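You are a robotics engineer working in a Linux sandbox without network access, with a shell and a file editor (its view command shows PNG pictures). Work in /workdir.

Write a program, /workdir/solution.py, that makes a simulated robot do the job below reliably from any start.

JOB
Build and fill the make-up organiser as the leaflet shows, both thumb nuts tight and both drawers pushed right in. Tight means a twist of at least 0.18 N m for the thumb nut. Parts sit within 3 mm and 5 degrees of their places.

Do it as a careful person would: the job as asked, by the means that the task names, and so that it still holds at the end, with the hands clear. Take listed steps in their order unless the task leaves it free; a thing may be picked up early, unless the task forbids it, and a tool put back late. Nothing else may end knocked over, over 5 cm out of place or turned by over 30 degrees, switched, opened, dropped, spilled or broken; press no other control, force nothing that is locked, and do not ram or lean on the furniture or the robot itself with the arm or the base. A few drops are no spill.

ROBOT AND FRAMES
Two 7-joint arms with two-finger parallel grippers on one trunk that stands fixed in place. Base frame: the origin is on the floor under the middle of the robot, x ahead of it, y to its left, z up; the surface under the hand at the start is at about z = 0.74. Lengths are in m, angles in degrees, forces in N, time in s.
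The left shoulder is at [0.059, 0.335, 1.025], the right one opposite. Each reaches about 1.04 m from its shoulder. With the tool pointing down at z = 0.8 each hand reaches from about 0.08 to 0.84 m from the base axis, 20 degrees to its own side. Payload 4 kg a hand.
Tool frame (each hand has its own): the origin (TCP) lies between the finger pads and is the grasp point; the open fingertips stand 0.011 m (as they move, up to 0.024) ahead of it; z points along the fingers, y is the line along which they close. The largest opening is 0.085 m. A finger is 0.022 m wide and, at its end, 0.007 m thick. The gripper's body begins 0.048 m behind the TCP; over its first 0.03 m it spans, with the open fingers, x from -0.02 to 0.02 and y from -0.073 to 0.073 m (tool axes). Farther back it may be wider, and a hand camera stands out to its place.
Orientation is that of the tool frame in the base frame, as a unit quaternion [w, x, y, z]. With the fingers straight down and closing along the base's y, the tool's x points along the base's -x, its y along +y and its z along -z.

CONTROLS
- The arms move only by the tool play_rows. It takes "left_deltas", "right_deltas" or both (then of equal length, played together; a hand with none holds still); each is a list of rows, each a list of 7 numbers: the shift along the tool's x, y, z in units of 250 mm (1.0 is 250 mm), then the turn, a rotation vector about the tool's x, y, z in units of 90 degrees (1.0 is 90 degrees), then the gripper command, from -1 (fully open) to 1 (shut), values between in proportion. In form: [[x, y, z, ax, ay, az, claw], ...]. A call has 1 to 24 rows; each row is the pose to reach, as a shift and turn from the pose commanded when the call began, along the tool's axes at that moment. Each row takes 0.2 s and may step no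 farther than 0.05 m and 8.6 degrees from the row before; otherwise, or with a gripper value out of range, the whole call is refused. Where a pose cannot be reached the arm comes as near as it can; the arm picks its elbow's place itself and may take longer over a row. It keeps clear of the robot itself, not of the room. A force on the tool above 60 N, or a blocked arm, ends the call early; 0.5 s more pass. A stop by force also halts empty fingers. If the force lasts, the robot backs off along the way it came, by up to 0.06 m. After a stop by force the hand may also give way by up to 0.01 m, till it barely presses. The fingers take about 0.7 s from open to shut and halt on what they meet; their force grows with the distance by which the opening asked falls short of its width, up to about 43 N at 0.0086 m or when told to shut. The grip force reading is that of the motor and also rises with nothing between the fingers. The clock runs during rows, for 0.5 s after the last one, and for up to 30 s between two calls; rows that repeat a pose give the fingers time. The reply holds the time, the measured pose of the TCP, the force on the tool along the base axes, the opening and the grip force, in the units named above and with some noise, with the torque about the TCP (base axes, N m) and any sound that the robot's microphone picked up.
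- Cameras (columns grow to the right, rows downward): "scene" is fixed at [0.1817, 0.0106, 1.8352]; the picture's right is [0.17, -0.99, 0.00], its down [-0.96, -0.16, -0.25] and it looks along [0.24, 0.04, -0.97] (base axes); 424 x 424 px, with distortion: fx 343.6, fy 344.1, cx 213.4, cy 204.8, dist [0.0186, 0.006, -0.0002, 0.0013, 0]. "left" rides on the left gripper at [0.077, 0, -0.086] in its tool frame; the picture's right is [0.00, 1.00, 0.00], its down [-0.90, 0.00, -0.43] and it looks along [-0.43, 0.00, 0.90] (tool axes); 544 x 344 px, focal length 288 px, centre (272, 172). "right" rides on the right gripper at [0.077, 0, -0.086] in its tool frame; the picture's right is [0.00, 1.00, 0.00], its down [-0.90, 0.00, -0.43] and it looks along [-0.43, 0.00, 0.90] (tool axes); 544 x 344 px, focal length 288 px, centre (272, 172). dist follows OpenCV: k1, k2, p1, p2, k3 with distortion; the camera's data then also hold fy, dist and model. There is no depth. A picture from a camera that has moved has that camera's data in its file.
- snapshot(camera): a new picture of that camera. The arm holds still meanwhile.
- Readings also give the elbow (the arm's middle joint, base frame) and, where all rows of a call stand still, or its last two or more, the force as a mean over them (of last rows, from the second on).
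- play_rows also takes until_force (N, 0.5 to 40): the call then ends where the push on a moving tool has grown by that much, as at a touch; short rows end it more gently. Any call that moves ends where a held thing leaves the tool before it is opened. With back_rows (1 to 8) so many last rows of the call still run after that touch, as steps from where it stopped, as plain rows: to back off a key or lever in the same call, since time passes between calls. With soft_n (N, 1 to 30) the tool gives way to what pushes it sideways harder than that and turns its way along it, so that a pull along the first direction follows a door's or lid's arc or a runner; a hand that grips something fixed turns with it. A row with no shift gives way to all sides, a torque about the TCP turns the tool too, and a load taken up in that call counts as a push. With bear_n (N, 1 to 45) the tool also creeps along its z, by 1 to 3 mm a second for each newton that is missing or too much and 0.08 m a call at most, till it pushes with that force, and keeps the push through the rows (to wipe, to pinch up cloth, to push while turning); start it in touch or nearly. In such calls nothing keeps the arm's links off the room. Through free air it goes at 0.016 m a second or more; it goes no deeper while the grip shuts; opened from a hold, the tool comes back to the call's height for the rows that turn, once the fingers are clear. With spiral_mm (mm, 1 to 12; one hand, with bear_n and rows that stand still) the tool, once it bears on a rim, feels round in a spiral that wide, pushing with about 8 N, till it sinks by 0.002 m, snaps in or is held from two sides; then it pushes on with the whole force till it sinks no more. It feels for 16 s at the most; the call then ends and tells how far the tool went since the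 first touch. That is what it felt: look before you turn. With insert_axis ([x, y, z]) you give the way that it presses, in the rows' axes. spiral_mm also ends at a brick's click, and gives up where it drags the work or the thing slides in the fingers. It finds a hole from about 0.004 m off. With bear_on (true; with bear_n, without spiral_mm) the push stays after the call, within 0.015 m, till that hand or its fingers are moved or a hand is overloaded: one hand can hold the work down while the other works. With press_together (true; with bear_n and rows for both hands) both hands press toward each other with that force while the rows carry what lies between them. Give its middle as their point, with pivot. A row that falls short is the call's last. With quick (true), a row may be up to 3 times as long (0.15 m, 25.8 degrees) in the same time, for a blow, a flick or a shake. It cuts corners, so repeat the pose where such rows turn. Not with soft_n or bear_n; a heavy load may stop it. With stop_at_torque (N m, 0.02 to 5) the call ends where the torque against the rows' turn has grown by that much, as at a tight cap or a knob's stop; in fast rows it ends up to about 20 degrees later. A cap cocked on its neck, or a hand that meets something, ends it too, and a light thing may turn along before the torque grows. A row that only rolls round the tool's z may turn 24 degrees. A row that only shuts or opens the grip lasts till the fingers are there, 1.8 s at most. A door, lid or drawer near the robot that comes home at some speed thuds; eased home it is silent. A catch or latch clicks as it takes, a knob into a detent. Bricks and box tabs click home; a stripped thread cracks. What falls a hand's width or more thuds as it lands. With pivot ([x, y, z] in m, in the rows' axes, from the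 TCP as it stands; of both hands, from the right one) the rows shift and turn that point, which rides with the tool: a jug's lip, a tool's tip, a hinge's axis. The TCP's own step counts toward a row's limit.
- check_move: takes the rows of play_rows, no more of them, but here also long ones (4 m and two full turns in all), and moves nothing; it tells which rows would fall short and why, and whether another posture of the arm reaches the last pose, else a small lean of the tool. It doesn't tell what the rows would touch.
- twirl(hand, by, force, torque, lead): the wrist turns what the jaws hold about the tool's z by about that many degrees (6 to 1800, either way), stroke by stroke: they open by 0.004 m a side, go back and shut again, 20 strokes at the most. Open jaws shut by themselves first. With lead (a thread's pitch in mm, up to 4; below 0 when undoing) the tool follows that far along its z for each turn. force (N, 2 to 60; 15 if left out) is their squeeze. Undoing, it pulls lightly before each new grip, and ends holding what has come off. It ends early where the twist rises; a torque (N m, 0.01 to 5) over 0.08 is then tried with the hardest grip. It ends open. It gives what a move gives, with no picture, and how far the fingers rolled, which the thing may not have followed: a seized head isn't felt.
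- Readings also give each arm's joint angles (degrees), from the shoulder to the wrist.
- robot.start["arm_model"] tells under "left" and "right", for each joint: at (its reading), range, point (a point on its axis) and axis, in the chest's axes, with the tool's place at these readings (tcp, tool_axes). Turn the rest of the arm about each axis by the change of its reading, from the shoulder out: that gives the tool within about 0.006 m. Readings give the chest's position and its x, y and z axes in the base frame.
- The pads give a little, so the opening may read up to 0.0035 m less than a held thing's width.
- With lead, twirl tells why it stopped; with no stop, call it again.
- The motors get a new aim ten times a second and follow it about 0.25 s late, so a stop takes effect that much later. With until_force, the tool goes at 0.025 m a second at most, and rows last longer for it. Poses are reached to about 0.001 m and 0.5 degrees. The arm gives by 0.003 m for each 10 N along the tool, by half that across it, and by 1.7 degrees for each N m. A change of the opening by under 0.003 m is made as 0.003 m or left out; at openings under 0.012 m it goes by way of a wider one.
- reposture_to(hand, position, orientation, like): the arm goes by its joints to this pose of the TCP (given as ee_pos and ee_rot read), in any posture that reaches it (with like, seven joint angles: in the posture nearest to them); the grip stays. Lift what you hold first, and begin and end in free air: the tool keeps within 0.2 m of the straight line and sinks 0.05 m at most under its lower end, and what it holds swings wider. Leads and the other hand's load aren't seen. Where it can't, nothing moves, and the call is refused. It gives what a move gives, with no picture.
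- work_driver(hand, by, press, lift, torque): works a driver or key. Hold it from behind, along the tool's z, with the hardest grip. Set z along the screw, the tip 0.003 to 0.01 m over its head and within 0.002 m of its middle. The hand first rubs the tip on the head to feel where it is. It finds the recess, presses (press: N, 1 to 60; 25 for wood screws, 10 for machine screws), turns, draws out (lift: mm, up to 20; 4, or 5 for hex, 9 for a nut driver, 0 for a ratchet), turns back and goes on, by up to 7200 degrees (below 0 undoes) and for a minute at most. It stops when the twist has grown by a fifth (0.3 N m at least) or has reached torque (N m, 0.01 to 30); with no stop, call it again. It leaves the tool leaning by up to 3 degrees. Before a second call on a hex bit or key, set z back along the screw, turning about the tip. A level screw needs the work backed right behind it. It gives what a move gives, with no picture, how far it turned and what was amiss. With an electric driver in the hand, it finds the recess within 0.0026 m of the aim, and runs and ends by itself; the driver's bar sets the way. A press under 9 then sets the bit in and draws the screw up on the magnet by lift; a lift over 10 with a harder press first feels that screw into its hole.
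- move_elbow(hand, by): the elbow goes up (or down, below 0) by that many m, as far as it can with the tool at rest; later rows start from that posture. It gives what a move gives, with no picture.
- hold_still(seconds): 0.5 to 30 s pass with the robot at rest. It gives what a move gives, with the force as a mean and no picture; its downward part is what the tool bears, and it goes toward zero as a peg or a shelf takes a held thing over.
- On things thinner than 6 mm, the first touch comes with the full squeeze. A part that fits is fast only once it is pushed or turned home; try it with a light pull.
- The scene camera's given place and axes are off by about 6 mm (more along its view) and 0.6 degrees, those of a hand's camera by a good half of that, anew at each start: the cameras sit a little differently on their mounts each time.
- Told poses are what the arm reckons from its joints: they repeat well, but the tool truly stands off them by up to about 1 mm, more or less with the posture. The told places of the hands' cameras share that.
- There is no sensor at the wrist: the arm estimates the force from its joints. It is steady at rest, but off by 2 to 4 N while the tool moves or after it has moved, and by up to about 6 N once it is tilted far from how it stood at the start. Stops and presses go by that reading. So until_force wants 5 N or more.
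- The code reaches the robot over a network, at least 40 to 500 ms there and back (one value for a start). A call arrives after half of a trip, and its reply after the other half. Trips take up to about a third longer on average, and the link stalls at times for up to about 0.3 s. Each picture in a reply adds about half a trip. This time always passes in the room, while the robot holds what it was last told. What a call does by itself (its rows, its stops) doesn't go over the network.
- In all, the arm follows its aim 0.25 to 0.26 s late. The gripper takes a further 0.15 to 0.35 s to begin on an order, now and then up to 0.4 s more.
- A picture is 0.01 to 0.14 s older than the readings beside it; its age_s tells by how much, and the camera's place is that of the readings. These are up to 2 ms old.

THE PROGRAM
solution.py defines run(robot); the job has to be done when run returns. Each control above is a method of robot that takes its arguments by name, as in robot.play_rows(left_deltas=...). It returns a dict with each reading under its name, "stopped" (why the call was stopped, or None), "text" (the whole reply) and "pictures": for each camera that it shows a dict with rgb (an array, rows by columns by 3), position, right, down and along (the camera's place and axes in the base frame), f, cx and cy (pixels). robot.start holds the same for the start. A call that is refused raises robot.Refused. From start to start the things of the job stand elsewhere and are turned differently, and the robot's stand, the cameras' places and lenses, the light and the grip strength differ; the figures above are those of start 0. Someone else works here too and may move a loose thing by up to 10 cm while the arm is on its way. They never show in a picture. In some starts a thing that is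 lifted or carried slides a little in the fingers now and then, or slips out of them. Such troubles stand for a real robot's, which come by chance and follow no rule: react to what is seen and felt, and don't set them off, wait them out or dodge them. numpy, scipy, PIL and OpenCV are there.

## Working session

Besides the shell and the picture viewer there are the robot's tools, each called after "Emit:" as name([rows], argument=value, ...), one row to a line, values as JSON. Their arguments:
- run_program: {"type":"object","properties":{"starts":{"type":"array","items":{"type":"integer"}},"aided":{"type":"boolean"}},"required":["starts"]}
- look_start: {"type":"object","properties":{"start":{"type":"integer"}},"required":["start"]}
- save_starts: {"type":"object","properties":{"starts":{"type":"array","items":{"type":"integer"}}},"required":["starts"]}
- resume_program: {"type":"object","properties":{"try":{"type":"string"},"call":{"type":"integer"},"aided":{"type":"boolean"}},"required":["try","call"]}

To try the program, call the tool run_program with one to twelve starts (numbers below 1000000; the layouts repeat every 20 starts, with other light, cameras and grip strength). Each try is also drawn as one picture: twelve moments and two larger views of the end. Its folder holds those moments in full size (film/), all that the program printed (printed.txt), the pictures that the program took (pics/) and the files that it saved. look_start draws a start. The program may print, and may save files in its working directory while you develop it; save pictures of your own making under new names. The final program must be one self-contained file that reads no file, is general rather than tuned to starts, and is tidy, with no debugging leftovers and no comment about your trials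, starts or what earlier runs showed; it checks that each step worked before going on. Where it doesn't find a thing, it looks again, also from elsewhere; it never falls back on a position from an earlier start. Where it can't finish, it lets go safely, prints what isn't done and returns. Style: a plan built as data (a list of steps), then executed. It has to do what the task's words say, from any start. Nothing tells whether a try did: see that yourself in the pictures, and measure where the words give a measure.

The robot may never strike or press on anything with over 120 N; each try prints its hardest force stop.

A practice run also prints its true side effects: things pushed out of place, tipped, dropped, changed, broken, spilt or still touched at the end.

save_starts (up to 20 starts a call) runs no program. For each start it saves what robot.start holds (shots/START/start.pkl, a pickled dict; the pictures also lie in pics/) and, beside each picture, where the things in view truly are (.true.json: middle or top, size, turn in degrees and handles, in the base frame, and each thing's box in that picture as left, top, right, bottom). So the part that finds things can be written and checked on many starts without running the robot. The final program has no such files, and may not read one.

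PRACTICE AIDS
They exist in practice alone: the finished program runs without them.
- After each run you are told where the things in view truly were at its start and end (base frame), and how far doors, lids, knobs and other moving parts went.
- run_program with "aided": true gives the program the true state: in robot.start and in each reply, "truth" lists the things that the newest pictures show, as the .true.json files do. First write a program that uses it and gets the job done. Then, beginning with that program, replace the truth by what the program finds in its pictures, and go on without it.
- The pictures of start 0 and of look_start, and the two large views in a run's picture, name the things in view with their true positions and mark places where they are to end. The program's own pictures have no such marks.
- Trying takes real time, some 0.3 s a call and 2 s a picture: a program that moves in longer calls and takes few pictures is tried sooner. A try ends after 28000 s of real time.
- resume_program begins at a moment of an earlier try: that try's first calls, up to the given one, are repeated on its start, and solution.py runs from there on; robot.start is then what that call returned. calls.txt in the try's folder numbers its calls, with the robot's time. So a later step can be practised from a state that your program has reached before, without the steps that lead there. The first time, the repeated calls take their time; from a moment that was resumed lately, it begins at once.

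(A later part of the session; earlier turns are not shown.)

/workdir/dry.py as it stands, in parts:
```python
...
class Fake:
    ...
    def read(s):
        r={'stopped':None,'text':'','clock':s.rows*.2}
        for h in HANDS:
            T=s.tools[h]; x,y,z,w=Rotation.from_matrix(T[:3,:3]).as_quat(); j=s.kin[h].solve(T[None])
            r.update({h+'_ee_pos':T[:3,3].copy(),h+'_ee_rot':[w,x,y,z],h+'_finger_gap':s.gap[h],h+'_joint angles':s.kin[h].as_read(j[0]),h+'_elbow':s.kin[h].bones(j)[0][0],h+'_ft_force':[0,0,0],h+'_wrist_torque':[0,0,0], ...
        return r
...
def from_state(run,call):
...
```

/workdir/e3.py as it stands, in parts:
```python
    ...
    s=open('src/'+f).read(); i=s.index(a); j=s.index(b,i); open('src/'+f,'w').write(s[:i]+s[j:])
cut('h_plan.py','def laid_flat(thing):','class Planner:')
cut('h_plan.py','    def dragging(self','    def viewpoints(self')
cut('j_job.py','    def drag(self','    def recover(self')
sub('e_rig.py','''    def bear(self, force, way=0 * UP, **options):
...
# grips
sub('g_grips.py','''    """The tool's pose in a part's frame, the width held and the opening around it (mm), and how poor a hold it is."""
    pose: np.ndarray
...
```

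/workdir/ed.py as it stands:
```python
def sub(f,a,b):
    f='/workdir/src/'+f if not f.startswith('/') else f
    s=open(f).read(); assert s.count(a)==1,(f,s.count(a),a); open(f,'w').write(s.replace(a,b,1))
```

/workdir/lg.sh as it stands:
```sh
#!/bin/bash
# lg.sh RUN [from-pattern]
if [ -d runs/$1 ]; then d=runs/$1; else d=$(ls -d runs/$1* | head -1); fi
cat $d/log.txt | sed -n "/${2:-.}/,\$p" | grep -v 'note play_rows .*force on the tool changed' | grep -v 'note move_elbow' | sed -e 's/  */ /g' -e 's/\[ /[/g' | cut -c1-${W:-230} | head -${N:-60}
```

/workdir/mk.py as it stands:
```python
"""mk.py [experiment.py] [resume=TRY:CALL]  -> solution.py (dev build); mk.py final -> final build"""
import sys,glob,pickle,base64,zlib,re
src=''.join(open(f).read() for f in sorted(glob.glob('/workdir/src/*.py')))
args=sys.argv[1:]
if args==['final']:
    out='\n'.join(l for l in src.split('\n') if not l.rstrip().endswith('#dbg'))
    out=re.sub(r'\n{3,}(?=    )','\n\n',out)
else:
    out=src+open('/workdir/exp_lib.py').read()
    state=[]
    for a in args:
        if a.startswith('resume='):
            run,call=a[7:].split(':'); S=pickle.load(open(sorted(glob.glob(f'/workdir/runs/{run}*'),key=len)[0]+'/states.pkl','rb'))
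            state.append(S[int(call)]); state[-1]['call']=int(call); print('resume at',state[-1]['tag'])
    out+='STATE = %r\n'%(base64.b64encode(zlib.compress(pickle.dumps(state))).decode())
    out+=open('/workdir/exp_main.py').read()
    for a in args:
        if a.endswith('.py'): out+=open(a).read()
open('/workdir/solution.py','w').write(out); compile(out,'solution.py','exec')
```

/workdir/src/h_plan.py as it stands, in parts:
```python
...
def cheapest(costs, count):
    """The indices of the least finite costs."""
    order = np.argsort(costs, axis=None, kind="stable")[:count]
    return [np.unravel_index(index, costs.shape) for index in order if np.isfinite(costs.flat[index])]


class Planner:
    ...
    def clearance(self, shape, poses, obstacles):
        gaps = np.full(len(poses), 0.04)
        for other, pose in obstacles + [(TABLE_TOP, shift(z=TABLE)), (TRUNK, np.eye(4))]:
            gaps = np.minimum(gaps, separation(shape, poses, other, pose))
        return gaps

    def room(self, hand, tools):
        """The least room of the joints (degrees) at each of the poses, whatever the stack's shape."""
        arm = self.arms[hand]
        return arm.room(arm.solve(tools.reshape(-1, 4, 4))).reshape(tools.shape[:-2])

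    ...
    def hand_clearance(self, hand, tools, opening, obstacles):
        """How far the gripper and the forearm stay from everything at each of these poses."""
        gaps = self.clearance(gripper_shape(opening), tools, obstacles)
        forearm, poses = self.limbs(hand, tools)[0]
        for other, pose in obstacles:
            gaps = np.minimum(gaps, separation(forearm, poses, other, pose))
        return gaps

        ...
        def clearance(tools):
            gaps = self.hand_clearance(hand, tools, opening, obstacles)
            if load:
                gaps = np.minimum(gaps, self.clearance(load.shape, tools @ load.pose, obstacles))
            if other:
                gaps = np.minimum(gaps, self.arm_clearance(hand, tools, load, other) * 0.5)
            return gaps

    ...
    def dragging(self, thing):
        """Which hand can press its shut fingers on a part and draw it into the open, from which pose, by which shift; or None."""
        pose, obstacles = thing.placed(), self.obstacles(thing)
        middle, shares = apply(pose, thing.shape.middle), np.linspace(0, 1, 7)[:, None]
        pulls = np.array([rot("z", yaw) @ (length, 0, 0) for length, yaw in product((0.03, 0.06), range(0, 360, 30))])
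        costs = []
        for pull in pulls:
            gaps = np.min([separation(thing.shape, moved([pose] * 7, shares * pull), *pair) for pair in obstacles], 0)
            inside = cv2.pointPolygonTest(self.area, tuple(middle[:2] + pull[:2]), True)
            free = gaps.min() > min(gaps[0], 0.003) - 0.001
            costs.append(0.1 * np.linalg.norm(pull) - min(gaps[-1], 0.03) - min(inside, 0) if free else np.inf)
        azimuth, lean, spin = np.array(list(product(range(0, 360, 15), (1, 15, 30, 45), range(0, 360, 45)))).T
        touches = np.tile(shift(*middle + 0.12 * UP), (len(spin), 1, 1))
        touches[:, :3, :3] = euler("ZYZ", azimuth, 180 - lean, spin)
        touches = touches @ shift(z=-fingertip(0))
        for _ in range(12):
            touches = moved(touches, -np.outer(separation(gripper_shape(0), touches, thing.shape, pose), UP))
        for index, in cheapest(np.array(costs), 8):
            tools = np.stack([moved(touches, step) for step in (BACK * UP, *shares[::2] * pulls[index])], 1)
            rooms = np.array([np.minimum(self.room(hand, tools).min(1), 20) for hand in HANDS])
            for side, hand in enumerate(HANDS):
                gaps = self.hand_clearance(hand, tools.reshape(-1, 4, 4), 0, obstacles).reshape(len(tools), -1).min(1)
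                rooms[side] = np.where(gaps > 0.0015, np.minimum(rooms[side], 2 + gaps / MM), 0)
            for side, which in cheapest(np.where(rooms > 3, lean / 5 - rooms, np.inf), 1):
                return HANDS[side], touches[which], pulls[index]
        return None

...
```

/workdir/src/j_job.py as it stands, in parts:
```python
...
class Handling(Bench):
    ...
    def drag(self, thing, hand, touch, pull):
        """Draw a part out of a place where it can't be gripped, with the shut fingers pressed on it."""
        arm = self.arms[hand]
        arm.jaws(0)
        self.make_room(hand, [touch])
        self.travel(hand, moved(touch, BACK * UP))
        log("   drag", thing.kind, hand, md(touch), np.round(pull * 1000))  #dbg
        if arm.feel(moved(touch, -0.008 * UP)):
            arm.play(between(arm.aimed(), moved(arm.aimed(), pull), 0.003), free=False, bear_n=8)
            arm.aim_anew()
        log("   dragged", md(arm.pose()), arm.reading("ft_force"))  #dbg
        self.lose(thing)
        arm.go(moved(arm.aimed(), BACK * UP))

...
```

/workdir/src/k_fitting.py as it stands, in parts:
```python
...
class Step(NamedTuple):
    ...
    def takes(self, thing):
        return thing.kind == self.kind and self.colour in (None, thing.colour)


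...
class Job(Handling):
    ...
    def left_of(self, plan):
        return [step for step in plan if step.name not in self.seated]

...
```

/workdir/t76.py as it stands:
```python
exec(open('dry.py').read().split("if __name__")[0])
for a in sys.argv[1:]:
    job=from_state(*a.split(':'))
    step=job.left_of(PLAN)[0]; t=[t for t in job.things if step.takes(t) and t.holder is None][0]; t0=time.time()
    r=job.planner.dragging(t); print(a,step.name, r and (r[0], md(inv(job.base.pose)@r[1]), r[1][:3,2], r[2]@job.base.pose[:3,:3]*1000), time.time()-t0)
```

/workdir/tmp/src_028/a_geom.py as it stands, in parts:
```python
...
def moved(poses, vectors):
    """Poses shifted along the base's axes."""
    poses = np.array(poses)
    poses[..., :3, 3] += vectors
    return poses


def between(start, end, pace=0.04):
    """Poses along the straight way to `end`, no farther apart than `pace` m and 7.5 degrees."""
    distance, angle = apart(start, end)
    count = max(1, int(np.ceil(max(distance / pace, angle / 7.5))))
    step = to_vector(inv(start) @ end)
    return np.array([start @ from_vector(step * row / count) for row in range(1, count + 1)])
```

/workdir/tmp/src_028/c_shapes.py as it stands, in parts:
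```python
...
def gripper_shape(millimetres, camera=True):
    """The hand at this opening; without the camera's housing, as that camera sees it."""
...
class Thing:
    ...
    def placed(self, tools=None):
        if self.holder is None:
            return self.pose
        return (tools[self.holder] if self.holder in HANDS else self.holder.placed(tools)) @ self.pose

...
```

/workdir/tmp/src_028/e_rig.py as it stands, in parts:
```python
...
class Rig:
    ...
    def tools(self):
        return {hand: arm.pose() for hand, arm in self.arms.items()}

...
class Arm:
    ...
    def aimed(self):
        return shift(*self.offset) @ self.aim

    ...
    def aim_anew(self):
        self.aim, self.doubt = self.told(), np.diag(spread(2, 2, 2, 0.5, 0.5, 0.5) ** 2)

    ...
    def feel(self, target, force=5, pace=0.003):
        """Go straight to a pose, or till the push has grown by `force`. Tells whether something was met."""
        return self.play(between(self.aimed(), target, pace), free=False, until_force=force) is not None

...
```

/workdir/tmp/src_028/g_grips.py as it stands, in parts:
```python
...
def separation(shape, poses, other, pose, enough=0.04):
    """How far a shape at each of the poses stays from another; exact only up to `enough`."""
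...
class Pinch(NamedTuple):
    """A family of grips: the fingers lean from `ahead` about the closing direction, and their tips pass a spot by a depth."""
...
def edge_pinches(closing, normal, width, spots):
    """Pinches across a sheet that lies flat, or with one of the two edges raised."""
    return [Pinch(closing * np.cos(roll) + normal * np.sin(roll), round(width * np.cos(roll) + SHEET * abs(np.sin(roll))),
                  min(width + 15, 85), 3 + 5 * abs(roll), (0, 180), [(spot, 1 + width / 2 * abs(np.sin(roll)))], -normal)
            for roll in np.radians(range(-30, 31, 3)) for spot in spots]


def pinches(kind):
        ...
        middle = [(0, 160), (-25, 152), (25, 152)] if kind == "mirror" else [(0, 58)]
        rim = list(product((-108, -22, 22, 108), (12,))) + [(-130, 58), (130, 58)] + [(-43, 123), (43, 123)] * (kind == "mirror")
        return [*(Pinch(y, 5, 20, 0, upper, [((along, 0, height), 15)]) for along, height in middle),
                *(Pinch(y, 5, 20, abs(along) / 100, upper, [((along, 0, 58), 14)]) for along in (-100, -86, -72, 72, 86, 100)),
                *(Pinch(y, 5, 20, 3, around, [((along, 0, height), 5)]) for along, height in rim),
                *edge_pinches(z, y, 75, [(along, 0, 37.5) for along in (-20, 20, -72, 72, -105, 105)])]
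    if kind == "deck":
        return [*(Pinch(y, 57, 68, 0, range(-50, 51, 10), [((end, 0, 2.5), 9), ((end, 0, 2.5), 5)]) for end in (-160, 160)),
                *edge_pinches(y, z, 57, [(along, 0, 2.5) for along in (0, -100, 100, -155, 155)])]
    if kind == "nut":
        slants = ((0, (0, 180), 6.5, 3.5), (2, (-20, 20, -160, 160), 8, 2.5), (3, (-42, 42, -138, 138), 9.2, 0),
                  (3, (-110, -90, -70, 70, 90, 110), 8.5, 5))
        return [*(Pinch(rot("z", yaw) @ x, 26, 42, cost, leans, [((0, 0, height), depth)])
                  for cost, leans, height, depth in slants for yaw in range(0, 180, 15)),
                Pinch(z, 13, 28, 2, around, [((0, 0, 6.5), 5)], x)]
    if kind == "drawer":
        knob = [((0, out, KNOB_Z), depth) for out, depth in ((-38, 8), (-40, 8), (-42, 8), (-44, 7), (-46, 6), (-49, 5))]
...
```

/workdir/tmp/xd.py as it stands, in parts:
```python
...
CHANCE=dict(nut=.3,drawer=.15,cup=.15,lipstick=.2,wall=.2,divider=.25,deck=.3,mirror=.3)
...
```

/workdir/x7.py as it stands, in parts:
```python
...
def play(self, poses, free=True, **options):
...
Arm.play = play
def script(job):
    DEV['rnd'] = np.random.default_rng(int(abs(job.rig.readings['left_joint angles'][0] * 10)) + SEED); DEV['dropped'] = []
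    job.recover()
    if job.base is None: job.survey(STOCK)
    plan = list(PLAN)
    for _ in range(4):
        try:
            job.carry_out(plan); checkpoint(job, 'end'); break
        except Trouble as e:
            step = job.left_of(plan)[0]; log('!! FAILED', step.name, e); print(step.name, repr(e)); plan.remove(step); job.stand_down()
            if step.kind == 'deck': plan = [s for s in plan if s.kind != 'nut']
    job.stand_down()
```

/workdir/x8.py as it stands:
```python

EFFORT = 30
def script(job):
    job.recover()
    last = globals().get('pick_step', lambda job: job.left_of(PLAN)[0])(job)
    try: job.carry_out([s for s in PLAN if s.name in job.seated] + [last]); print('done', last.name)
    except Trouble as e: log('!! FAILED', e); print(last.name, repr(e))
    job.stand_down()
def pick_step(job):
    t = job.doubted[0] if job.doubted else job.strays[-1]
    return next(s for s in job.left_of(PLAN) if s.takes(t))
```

```bash
cd /workdir && cat > /tmp/e4.py <<'EOF'
from ed import sub
sub('h_plan.py','product(range(0, 360, 15), (1, 15, 30, 45), range(0, 360, 45))','product(range(0, 360, 10), (1, 15, 30, 45), range(0, 360, 90))')
sub('h_plan.py','for index, in cheapest(np.array(costs), 8):\n            tools = np.stack([moved(touches','for index, in cheapest(np.array(costs), 12):\n            tools = np.stack([moved(touches')
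sub('h_plan.py','''            rooms = np.array([np.minimum(self.room(hand, tools).min(1), 20) for hand in HANDS])
            for side, hand in enumerate(HANDS):
                gaps = self.hand_clearance(hand, tools.reshape(-1, 4, 4), 0, obstacles).reshape(len(tools), -1).min(1)
                rooms[side] = np.where(gaps > 0.0015, np.minimum(rooms[side], 2 + gaps / MM), 0)
            for side, which in cheapest(np.where(rooms > 3, lean / 5 - rooms, np.inf), 1):
''','''            gaps = self.clearance(gripper_shape(0), tools.reshape(-1, 4, 4), obstacles).reshape(len(tools), -1).min(1)
            rooms = np.minimum([self.room(hand, tools).min(1) for hand in HANDS], np.minimum(gaps / MM, 20))
            for side, which in cheapest(np.where(rooms > 1.2, lean / 5 - rooms, np.inf), 1):
''')
sub('g_grips.py','''                *edge_pinches(y, z, 57, [(along, 0, 2.5) for along in (0, -100, 100, -155, 155)])]''','''                *edge_pinches(y, z, 57, [(along, 0, 2.5) for along in (0, -100, 100, -155, 155)]),
                *(Pinch(z, 5, 20, 4, around, [((along, side, 2.5), 4)], x) for along in (-50, 0, 50) for side in (-20, 20))]''')
EOF
PYTHONPATH=/workdir python /tmp/e4.py; OMP_NUM_THREADS=1 python t76.py 028_start15:1044 028_start12:421;  OMP_NUM_THREADS=1 timeout 300 python dry.py 028_start12:421 | cut -c1-300
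```

```text
028_start15:1044 orange lipstick ('right', array([ -37. ,  -81.9,   28.2, -132.1,  102.6,  -13.3]), array([-0.04,  0.25, -0.97]), array([-29.91,  -2.27,  -0.08])) 3.481109380722046
028_start12:421 deck ('left', array([ -31.9,  -83.5,   40.1, -128.2, -125.6,   -1.1]), array([ 0.02, -0.  , -1.  ]), array([-29.99,   0.61,  -0.03])) 0.36030149459838867
028_start12:421 !!deck Lnu Lnu Ldr Lcu (down) Ldr Lcu Rcu Lli Lli Lli 114s/1527s
```

```bash
cd /workdir && cat > /tmp/e5.py <<'EOF'
from ed import sub
sub('h_plan.py','product((0.03, 0.06), range(0, 360, 30))','product((0.03, 0.06, 0.1), range(0, 360, 30))')
sub('h_plan.py','''            gaps = np.min([separation(thing.shape, moved([pose] * 7, shares * pull), *pair) for pair in obstacles], 0)
            inside = cv2.pointPolygonTest(self.area, tuple(middle[:2] + pull[:2]), True)
            free = gaps.min() > min(gaps[0], 0.003) - 0.001
            costs.append(0.1 * np.linalg.norm(pull) - min(gaps[-1], 0.03) - min(inside, 0) if free else np.inf)
''','''            gaps = np.array([separation(thing.shape, moved([pose] * 7, shares * pull), *pair) for pair in obstacles])
            outside = max(-cv2.pointPolygonTest(self.area, tuple(middle[:2] + pull[:2]), True), 0)
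            free = (gaps.min(1) > np.minimum(gaps[:, 0], 0.003) - 0.001).all()
            costs.append(2 * np.linalg.norm(pull) + 30 * outside + np.exp(-gaps[:, -1] / 0.015).sum() if free else np.inf)
''')
EOF
PYTHONPATH=/workdir python /tmp/e5.py; OMP_NUM_THREADS=1 python t76.py 028_start15:1044 028_start12:421; grep -n "trouble\|checkpoint" runs/028_start12/log.txt | sed -n 1,40p | cut -c1-120 | tail -22
```

```text
028_start15:1044 orange lipstick ('right', array([ -37.1,  -80.8,   28.2, -123.2,  114.3,  -14.8]), array([ 0.  ,  0.26, -0.97]), array([-99.71,  -7.58,  -0.28])) 3.945997953414917
028_start12:421 deck ('left', array([ -31.9,  -83.5,   40.1, -128.2, -125.6,   -1.1]), array([ 0.02, -0.  , -1.  ]), array([-29.99,   0.61,  -0.03])) 0.39400720596313477
139:251| == checkpoint trouble clock 540.2 real 411
150:290| == checkpoint held wall 1 clock 626.0 real 472
160:306| == checkpoint let go wall 1 clock 653.5 real 491
167:322| == checkpoint held mirror panel clock 682.3 real 507
182:343| == checkpoint let go mirror panel clock 726.4 real 542
185:346| == checkpoint divider clock 727.8 real 545
190:361| == checkpoint held divider clock 765.4 real 563
200:379| == checkpoint let go divider clock 808.3 real 594
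203:382| == checkpoint deck clock 809.8 real 596
208:396| == checkpoint held deck clock 841.6 real 611
210:400| !! trouble dropped on purpose
211:400| == checkpoint trouble clock 856.0 real 621
220:421| !! trouble there is no way to bring a deck to its place
221:421| == checkpoint trouble clock 903.5 real 653
227:438| !! trouble there is no way to bring a deck to its place
228:438| == checkpoint trouble clock 941.5 real 677
234:455| !! trouble there is no way to bring a deck to its place
235:455| == checkpoint trouble clock 979.2 real 698
241:472| !! trouble there is no way to bring a deck to its place
242:472| == checkpoint trouble clock 1016.3 real 720
248:489| !! trouble there is no way to bring a deck to its place
249:489| == checkpoint trouble clock 1053.9 real 743
```

```bash
cd /workdir && cat > t77.py <<'EOF'
exec(open('dry.py').read().split("if __name__")[0])
job=from_state('028_start12','421'); self=job.planner
step=job.left_of(PLAN)[0]; thing=[t for t in job.things if step.takes(t) and t.holder is None][0]
pose=thing.placed(); shares=np.linspace(0,1,7)[:,None]
for pull in ((0,-.03,0),(-.03,0,0),(-.1,0,0),(-.026,-.015,0)):
    pull=job.base.pose[:3,:3]@pull; print(np.round(pull*1000))
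    for t in job.things:
        if t is thing: continue
        g=separation(thing.shape,moved([pose]*7,shares*pull),t.shape,t.placed())*1000
        if g.min()<30: print('  ',t.kind,g.round(1))
EOF
OMP_NUM_THREADS=1 python t77.py; python mv2.py 028_start12:420:raw 2>&1 | tail -3; ls runs/028_start12/pics | grep -E "^04(1|2)" | head
```

```text
[-30.  -1.  -0.]
   base [ 8.9 12.  15.1 18.3 21.4 24.5 27.6]
   wall [-0.5  4.5  9.5 14.5 19.5 24.5 29.5]
   wall [-0.6  4.4  9.4 14.4 19.4 24.4 29.4]
   wall [-0.6  4.4  9.4 14.4 19.4 24.4 29.4]
   wall [-0.7  4.3  9.3 14.3 19.3 24.3 29.3]
   cup [ -2.4  -7.   -9.4 -12.5 -15.7 -18.8 -21.9]
   drawer [35.2 30.2 25.2 20.2 15.2 10.2  5.2]
[-1. 30.  0.]
   base [8.9 8.9 8.9 8.9 8.9 8.9 8.9]
   wall [-0.5 -0.6 -0.6 -0.6 -0.6 -0.6 -0.6]
   wall [-0.6 -0.6 -0.6 -0.6 -0.6 -0.6 -0.6]
   wall [-0.6 -0.6 -0.6 -0.6 -0.6 -0.6 -0.7]
   wall [-0.7 -0.7  0.4  5.4 10.4 15.4 20.4]
   cup [-2.4 -1.7  0.2  3.7  7.2 10.7 14.2]
[ -2. 100.   0.]
   base [8.9 8.9 8.9 8.9 8.9 8.9 8.9]
   wall [-0.5 -0.6 -0.6 -0.6 -0.6 -0.6 -0.6]
   wall [-0.6 -0.6 -0.6 -0.6 -0.6 -0.6 -0.6]
   wall [-0.6 -0.6 -0.7 -0.7 -0.7 -0.7  4.4]
   wall [-0.7  7.1 23.7 40.4 55.8 72.4 89. ]
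   cup [-2.4  4.9 16.5 28.1 39.8 51.4 49.5]
[-16.  26.  -0.]
   base [ 8.9 10.4 12.  13.6 15.1 16.7 18.3]
   wall [-0.5  1.9  4.4  6.9  9.4 11.9 14.4]
   wall [-0.6  1.9  4.4  6.9  9.4 11.9 14.4]
   wall [-0.6  1.9  4.4  6.9  9.4 11.9 14.3]
   wall [-0.7  1.8  4.3  6.8  9.3 12.1 16.4]
   cup [-2.4 -3.7 -4.3 -3.1 -1.8 -0.6  0.7]
   drawer [35.2 32.7 30.2 27.8 25.3 22.8 20.3]
041_right.json
041_right.png
```

```bash
cd /workdir && python mk.py x8.py resume=028_start12:421
```

```text
resume at trouble
```

Emit:
resume_program(try="028_start12", call=421)

```text
start 12: the program ran to its end; ended at 1720 s after 319 calls; force stops 0; side effects: none; picture: runs/029_start12/film.png
truly, at the start (base frame, m): organiser base middle [0.596, 0.194, 0.777], turned -89.0 degrees; stepped wall panel middle [0.633, 0.535, 0.789], turned -84.0 degrees; stepped wall panel middle [0.637, 0.493, 0.789], turned -84.0 degrees; stepped wall panel middle [0.641, 0.451, 0.789], turned -84.0 degrees; stepped wall panel middle [0.645, 0.409, 0.789], turned -84.0 degrees; slotted divider middle [0.578, -0.072, 0.785], turned 175.0 degrees; mirror panel middle [0.574, -0.115, 0.837], turned 175.0 degrees; deck board middle [0.339, 0.132, 0.753], turned -95.0 degrees; small drawer middle [0.413, 0.376, 0.759], turned 123.0 degrees; brush cup middle [0.457, 0.075, 0.789], turned -45.0 degrees; small drawer middle [0.6, 0.634, 0.759], turned -176.0 degrees; brush cup middle [0.552, -0.228, 0.789], turned -130.0 degrees; lipstick middle [0.403, -0.175, 0.781], turned -71.0 degrees; lipstick middle [0.449, -0.168, 0.781], turned -88.0 degrees; lipstick middle [0.437, -0.237, 0.781], turned -87.0 degrees; thumb nut middle [0.35, -0.172, 0.746], turned -14.0 degrees
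truly, at the end (base frame, m): organiser base middle [0.596, 0.194, 0.777], turned -89.0 degrees; stepped wall panel middle [0.595, 0.323, 0.79], turned -89.0 degrees; stepped wall panel middle [0.597, 0.237, 0.79], turned -89.0 degrees; stepped wall panel middle [0.598, 0.151, 0.79], turned -89.0 degrees; stepped wall panel middle [0.6, 0.065, 0.79], turned -89.0 degrees; slotted divider middle [0.604, 0.194, 0.794], turned -89.0 degrees; mirror panel middle [0.649, 0.195, 0.845], turned -89.0 degrees; deck board middle [0.565, 0.194, 0.799], turned 91.0 degrees; small drawer middle [0.413, 0.376, 0.759], turned 123.0 degrees; brush cup middle [0.446, 0.075, 0.789], turned -51.0 degrees; small drawer middle [0.6, 0.634, 0.759], turned -176.0 degrees; brush cup middle [0.552, -0.228, 0.789], turned -130.0 degrees; lipstick middle [0.403, -0.175, 0.781], turned -71.0 degrees; lipstick middle [0.449, -0.168, 0.781], turned -88.0 degrees; lipstick middle [0.437, -0.237, 0.781], turned -87.0 degrees; thumb nut middle [0.35, -0.172, 0.746], turned -14.0 degrees
done deck
```

```bash
cd /workdir && N=70 W=170 ./lg.sh 029_start12 | grep -v "located\|below" | head -60
```

```text
421| == checkpoint deck clock 904.0 real 302
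438| examined True [516.23 225.05 757.44 -30.16 -30.86 87.32]
438| refind deck [516.23 225.05 757.44 -30.16 -30.86 87.32] moved [0.04 -0.33 -0.04 -0.05 0.02 -0.01]
441| drag deck left [514.24 225.02 795.41 179.99 0. 1.57] [0. 30. 0.]
442| dragged [514.25 224.5 786.93 -179.88 -0.54 -1.26] [-1.2, -0.8, 0.9]
442| doubt deck cherry
462| examined True [511.17 224.22 749.25 16.24 -15.88 -87.83]
462| refind deck [511.17 224.22 749.25 16.24 -15.88 -87.83] moved [-0.73 9.09 -3.19 0.06 -28.71 177.68]
462| doubt cup purple
483| way up cup 6 [4.1 -4.5]
483| examined True [447.1 75.24 740.62 0.03 -0.02 -50.78]
483| refind cup [447.1 75.24 740.62 0.03 -0.02 -50.78] moved [7.36 8.41 0.59 0. 0.06 173.75]
487| drag deck right [504.08 224.2 778.31 119.27 119.27 15.7 ] [0. 30. 0.]
489| dragged [503.71 255.73 778.64 119.69 119.35 16.03] [-5.2, -5.6, 7.9]
489| doubt deck cherry
490| short right [-0.94 0.54 6.55 0.01 -0.17 0.06] [63.5, 66.0, 20.2, 39.1, -6.7, 67.7, 35.4]
493| short right [4.01 -0.33 -0.32 -0.01 0.04 -0.47] [-15.7, 0.3, 37.0, 100.0, -22.4, 65.3, 59.9]
511| examined True [510.5 255.46 749.86 -16.32 -16.56 90.07]
511| refind deck [510.5 255.46 749.86 -16.32 -16.56 90.07] moved [-31.25 0.16 0.58 0.11 0.58 -179.94]
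514| drag deck left [509.53 255.86 782.17 115.21 137.3 -1.01] [-15. 26. 0.]
516| dragged [495.18 279.65 776.65 115.08 136.91 -0.72] [0.9, -5.3, 9.2]
516| doubt deck cherry
535| examined True [503.58 265.86 748.36 15.02 -14.81 -87.92]
535| refind deck [503.58 265.86 748.36 15.02 -14.81 -87.92] moved [10.54 6.79 1.01 0.01 2.88 -179.97]
537| drag deck left [503.18 265.84 781.42 -179.99 0. 1.57] [-15. 26. 0.]
539| dragged [487.82 292.03 774.06 179.87 0. -1.98] [0.0, -2.2, 1.5]
539| doubt deck cherry
559| examined True [503.64 265.87 748.36 14.45 -14.2 -88. ]
559| refind deck [503.64 265.87 748.36 14.45 -14.2 -88. ] moved [-0.01 0.06 -0.02 -0.75 0.03 -0.02]
562| drag deck left [503.27 265.86 781.26 -179.99 0. 1.57] [-15. 26. 0.]
564| dragged [487.81 292.12 774.14 -179.88 -0.18 1.62] [-0.1, -0.9, 0.7]
564| doubt deck cherry
585| examined True [503.55 265.69 747.88 14.27 -14.06 -88.03]
585| refind deck [503.55 265.69 747.88 14.27 -14.06 -88.03] moved [0.18 -0.24 -0.42 -0.21 -0.03 -0.01]
588| drag deck left [503.19 265.68 780.73 -179.99 0. 1.57] [-15. 26. 0.]
590| dragged [487.43 292.14 773.59 -179.88 -0. 1.44] [-1.0, -1.6, 2.9]
590| doubt deck cherry
611| examined True [501.11 268.65 747.75 13.79 -13.64 -88.07]
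611| refind deck [501.11 268.65 747.75 13.79 -13.64 -88.07] moved [-3.01 -2.3 0.61 -0.58 -0.03 0.02]
614| drag deck left [500.78 268.64 780.47 -179.99 0. 1.57] [-15. 26. 0.]
616| dragged [488.01 294.57 768.99 179.88 0.36 -0.54] [2.0, 0.1, 7.6]
616| doubt deck cherry
637| examined True [495.02 275.14 739.38 -0.32 0.26 -88.72]
637| refind deck [495.02 275.14 739.38 -0.32 0.26 -88.72] moved [-6.62 -8.2 -6.18 -17.89 0.07 0.11]
```

```bash
cd /workdir && cat > /tmp/e6.py <<'EOF'
from ed import sub
sub('j_job.py','''        if arm.feel(moved(touch, -0.008 * UP)):
            arm.play(between(arm.aimed(), moved(arm.aimed(), pull), 0.003), free=False, bear_n=8)
            arm.aim_anew()
''','''        arm.feel(moved(touch, -0.003 * UP))
        arm.play([arm.aimed()] * 8 + list(between(arm.aimed(), moved(arm.aimed(), pull), 0.002)), free=False, bear_n=10)
        arm.aim_anew()
''')
s=open('/workdir/x7.py').read()
s=s.replace("def script(job):","""_fetch = Job.fetch
def fetch(self, step, berth):
    for t in self.strays:
        if step.takes(t) and t.holder is None and t in self.things and t not in DEV.setdefault('dragged', []):
            DEV['dragged'].append(t)
            choice = DEV['rnd'].random() < CHANCE.get('drag', 0) and self.planner.dragging(t)
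            if choice:
                log('!! DRAG', t.kind); return self.drag(t, *choice)
    return _fetch(self, step, berth)
Job.fetch = fetch
def script(job):""")
open('/workdir/x7.py','w').write(s)
EOF
PYTHONPATH=/workdir python /tmp/e6.py; python mkdrop.py 77 'nut=.1,drawer=.3,cup=.55,lipstick=.2,wall=.05,divider=.05,deck=.1,mirror=.35,drag=.35'
```

```text
(no output)
```

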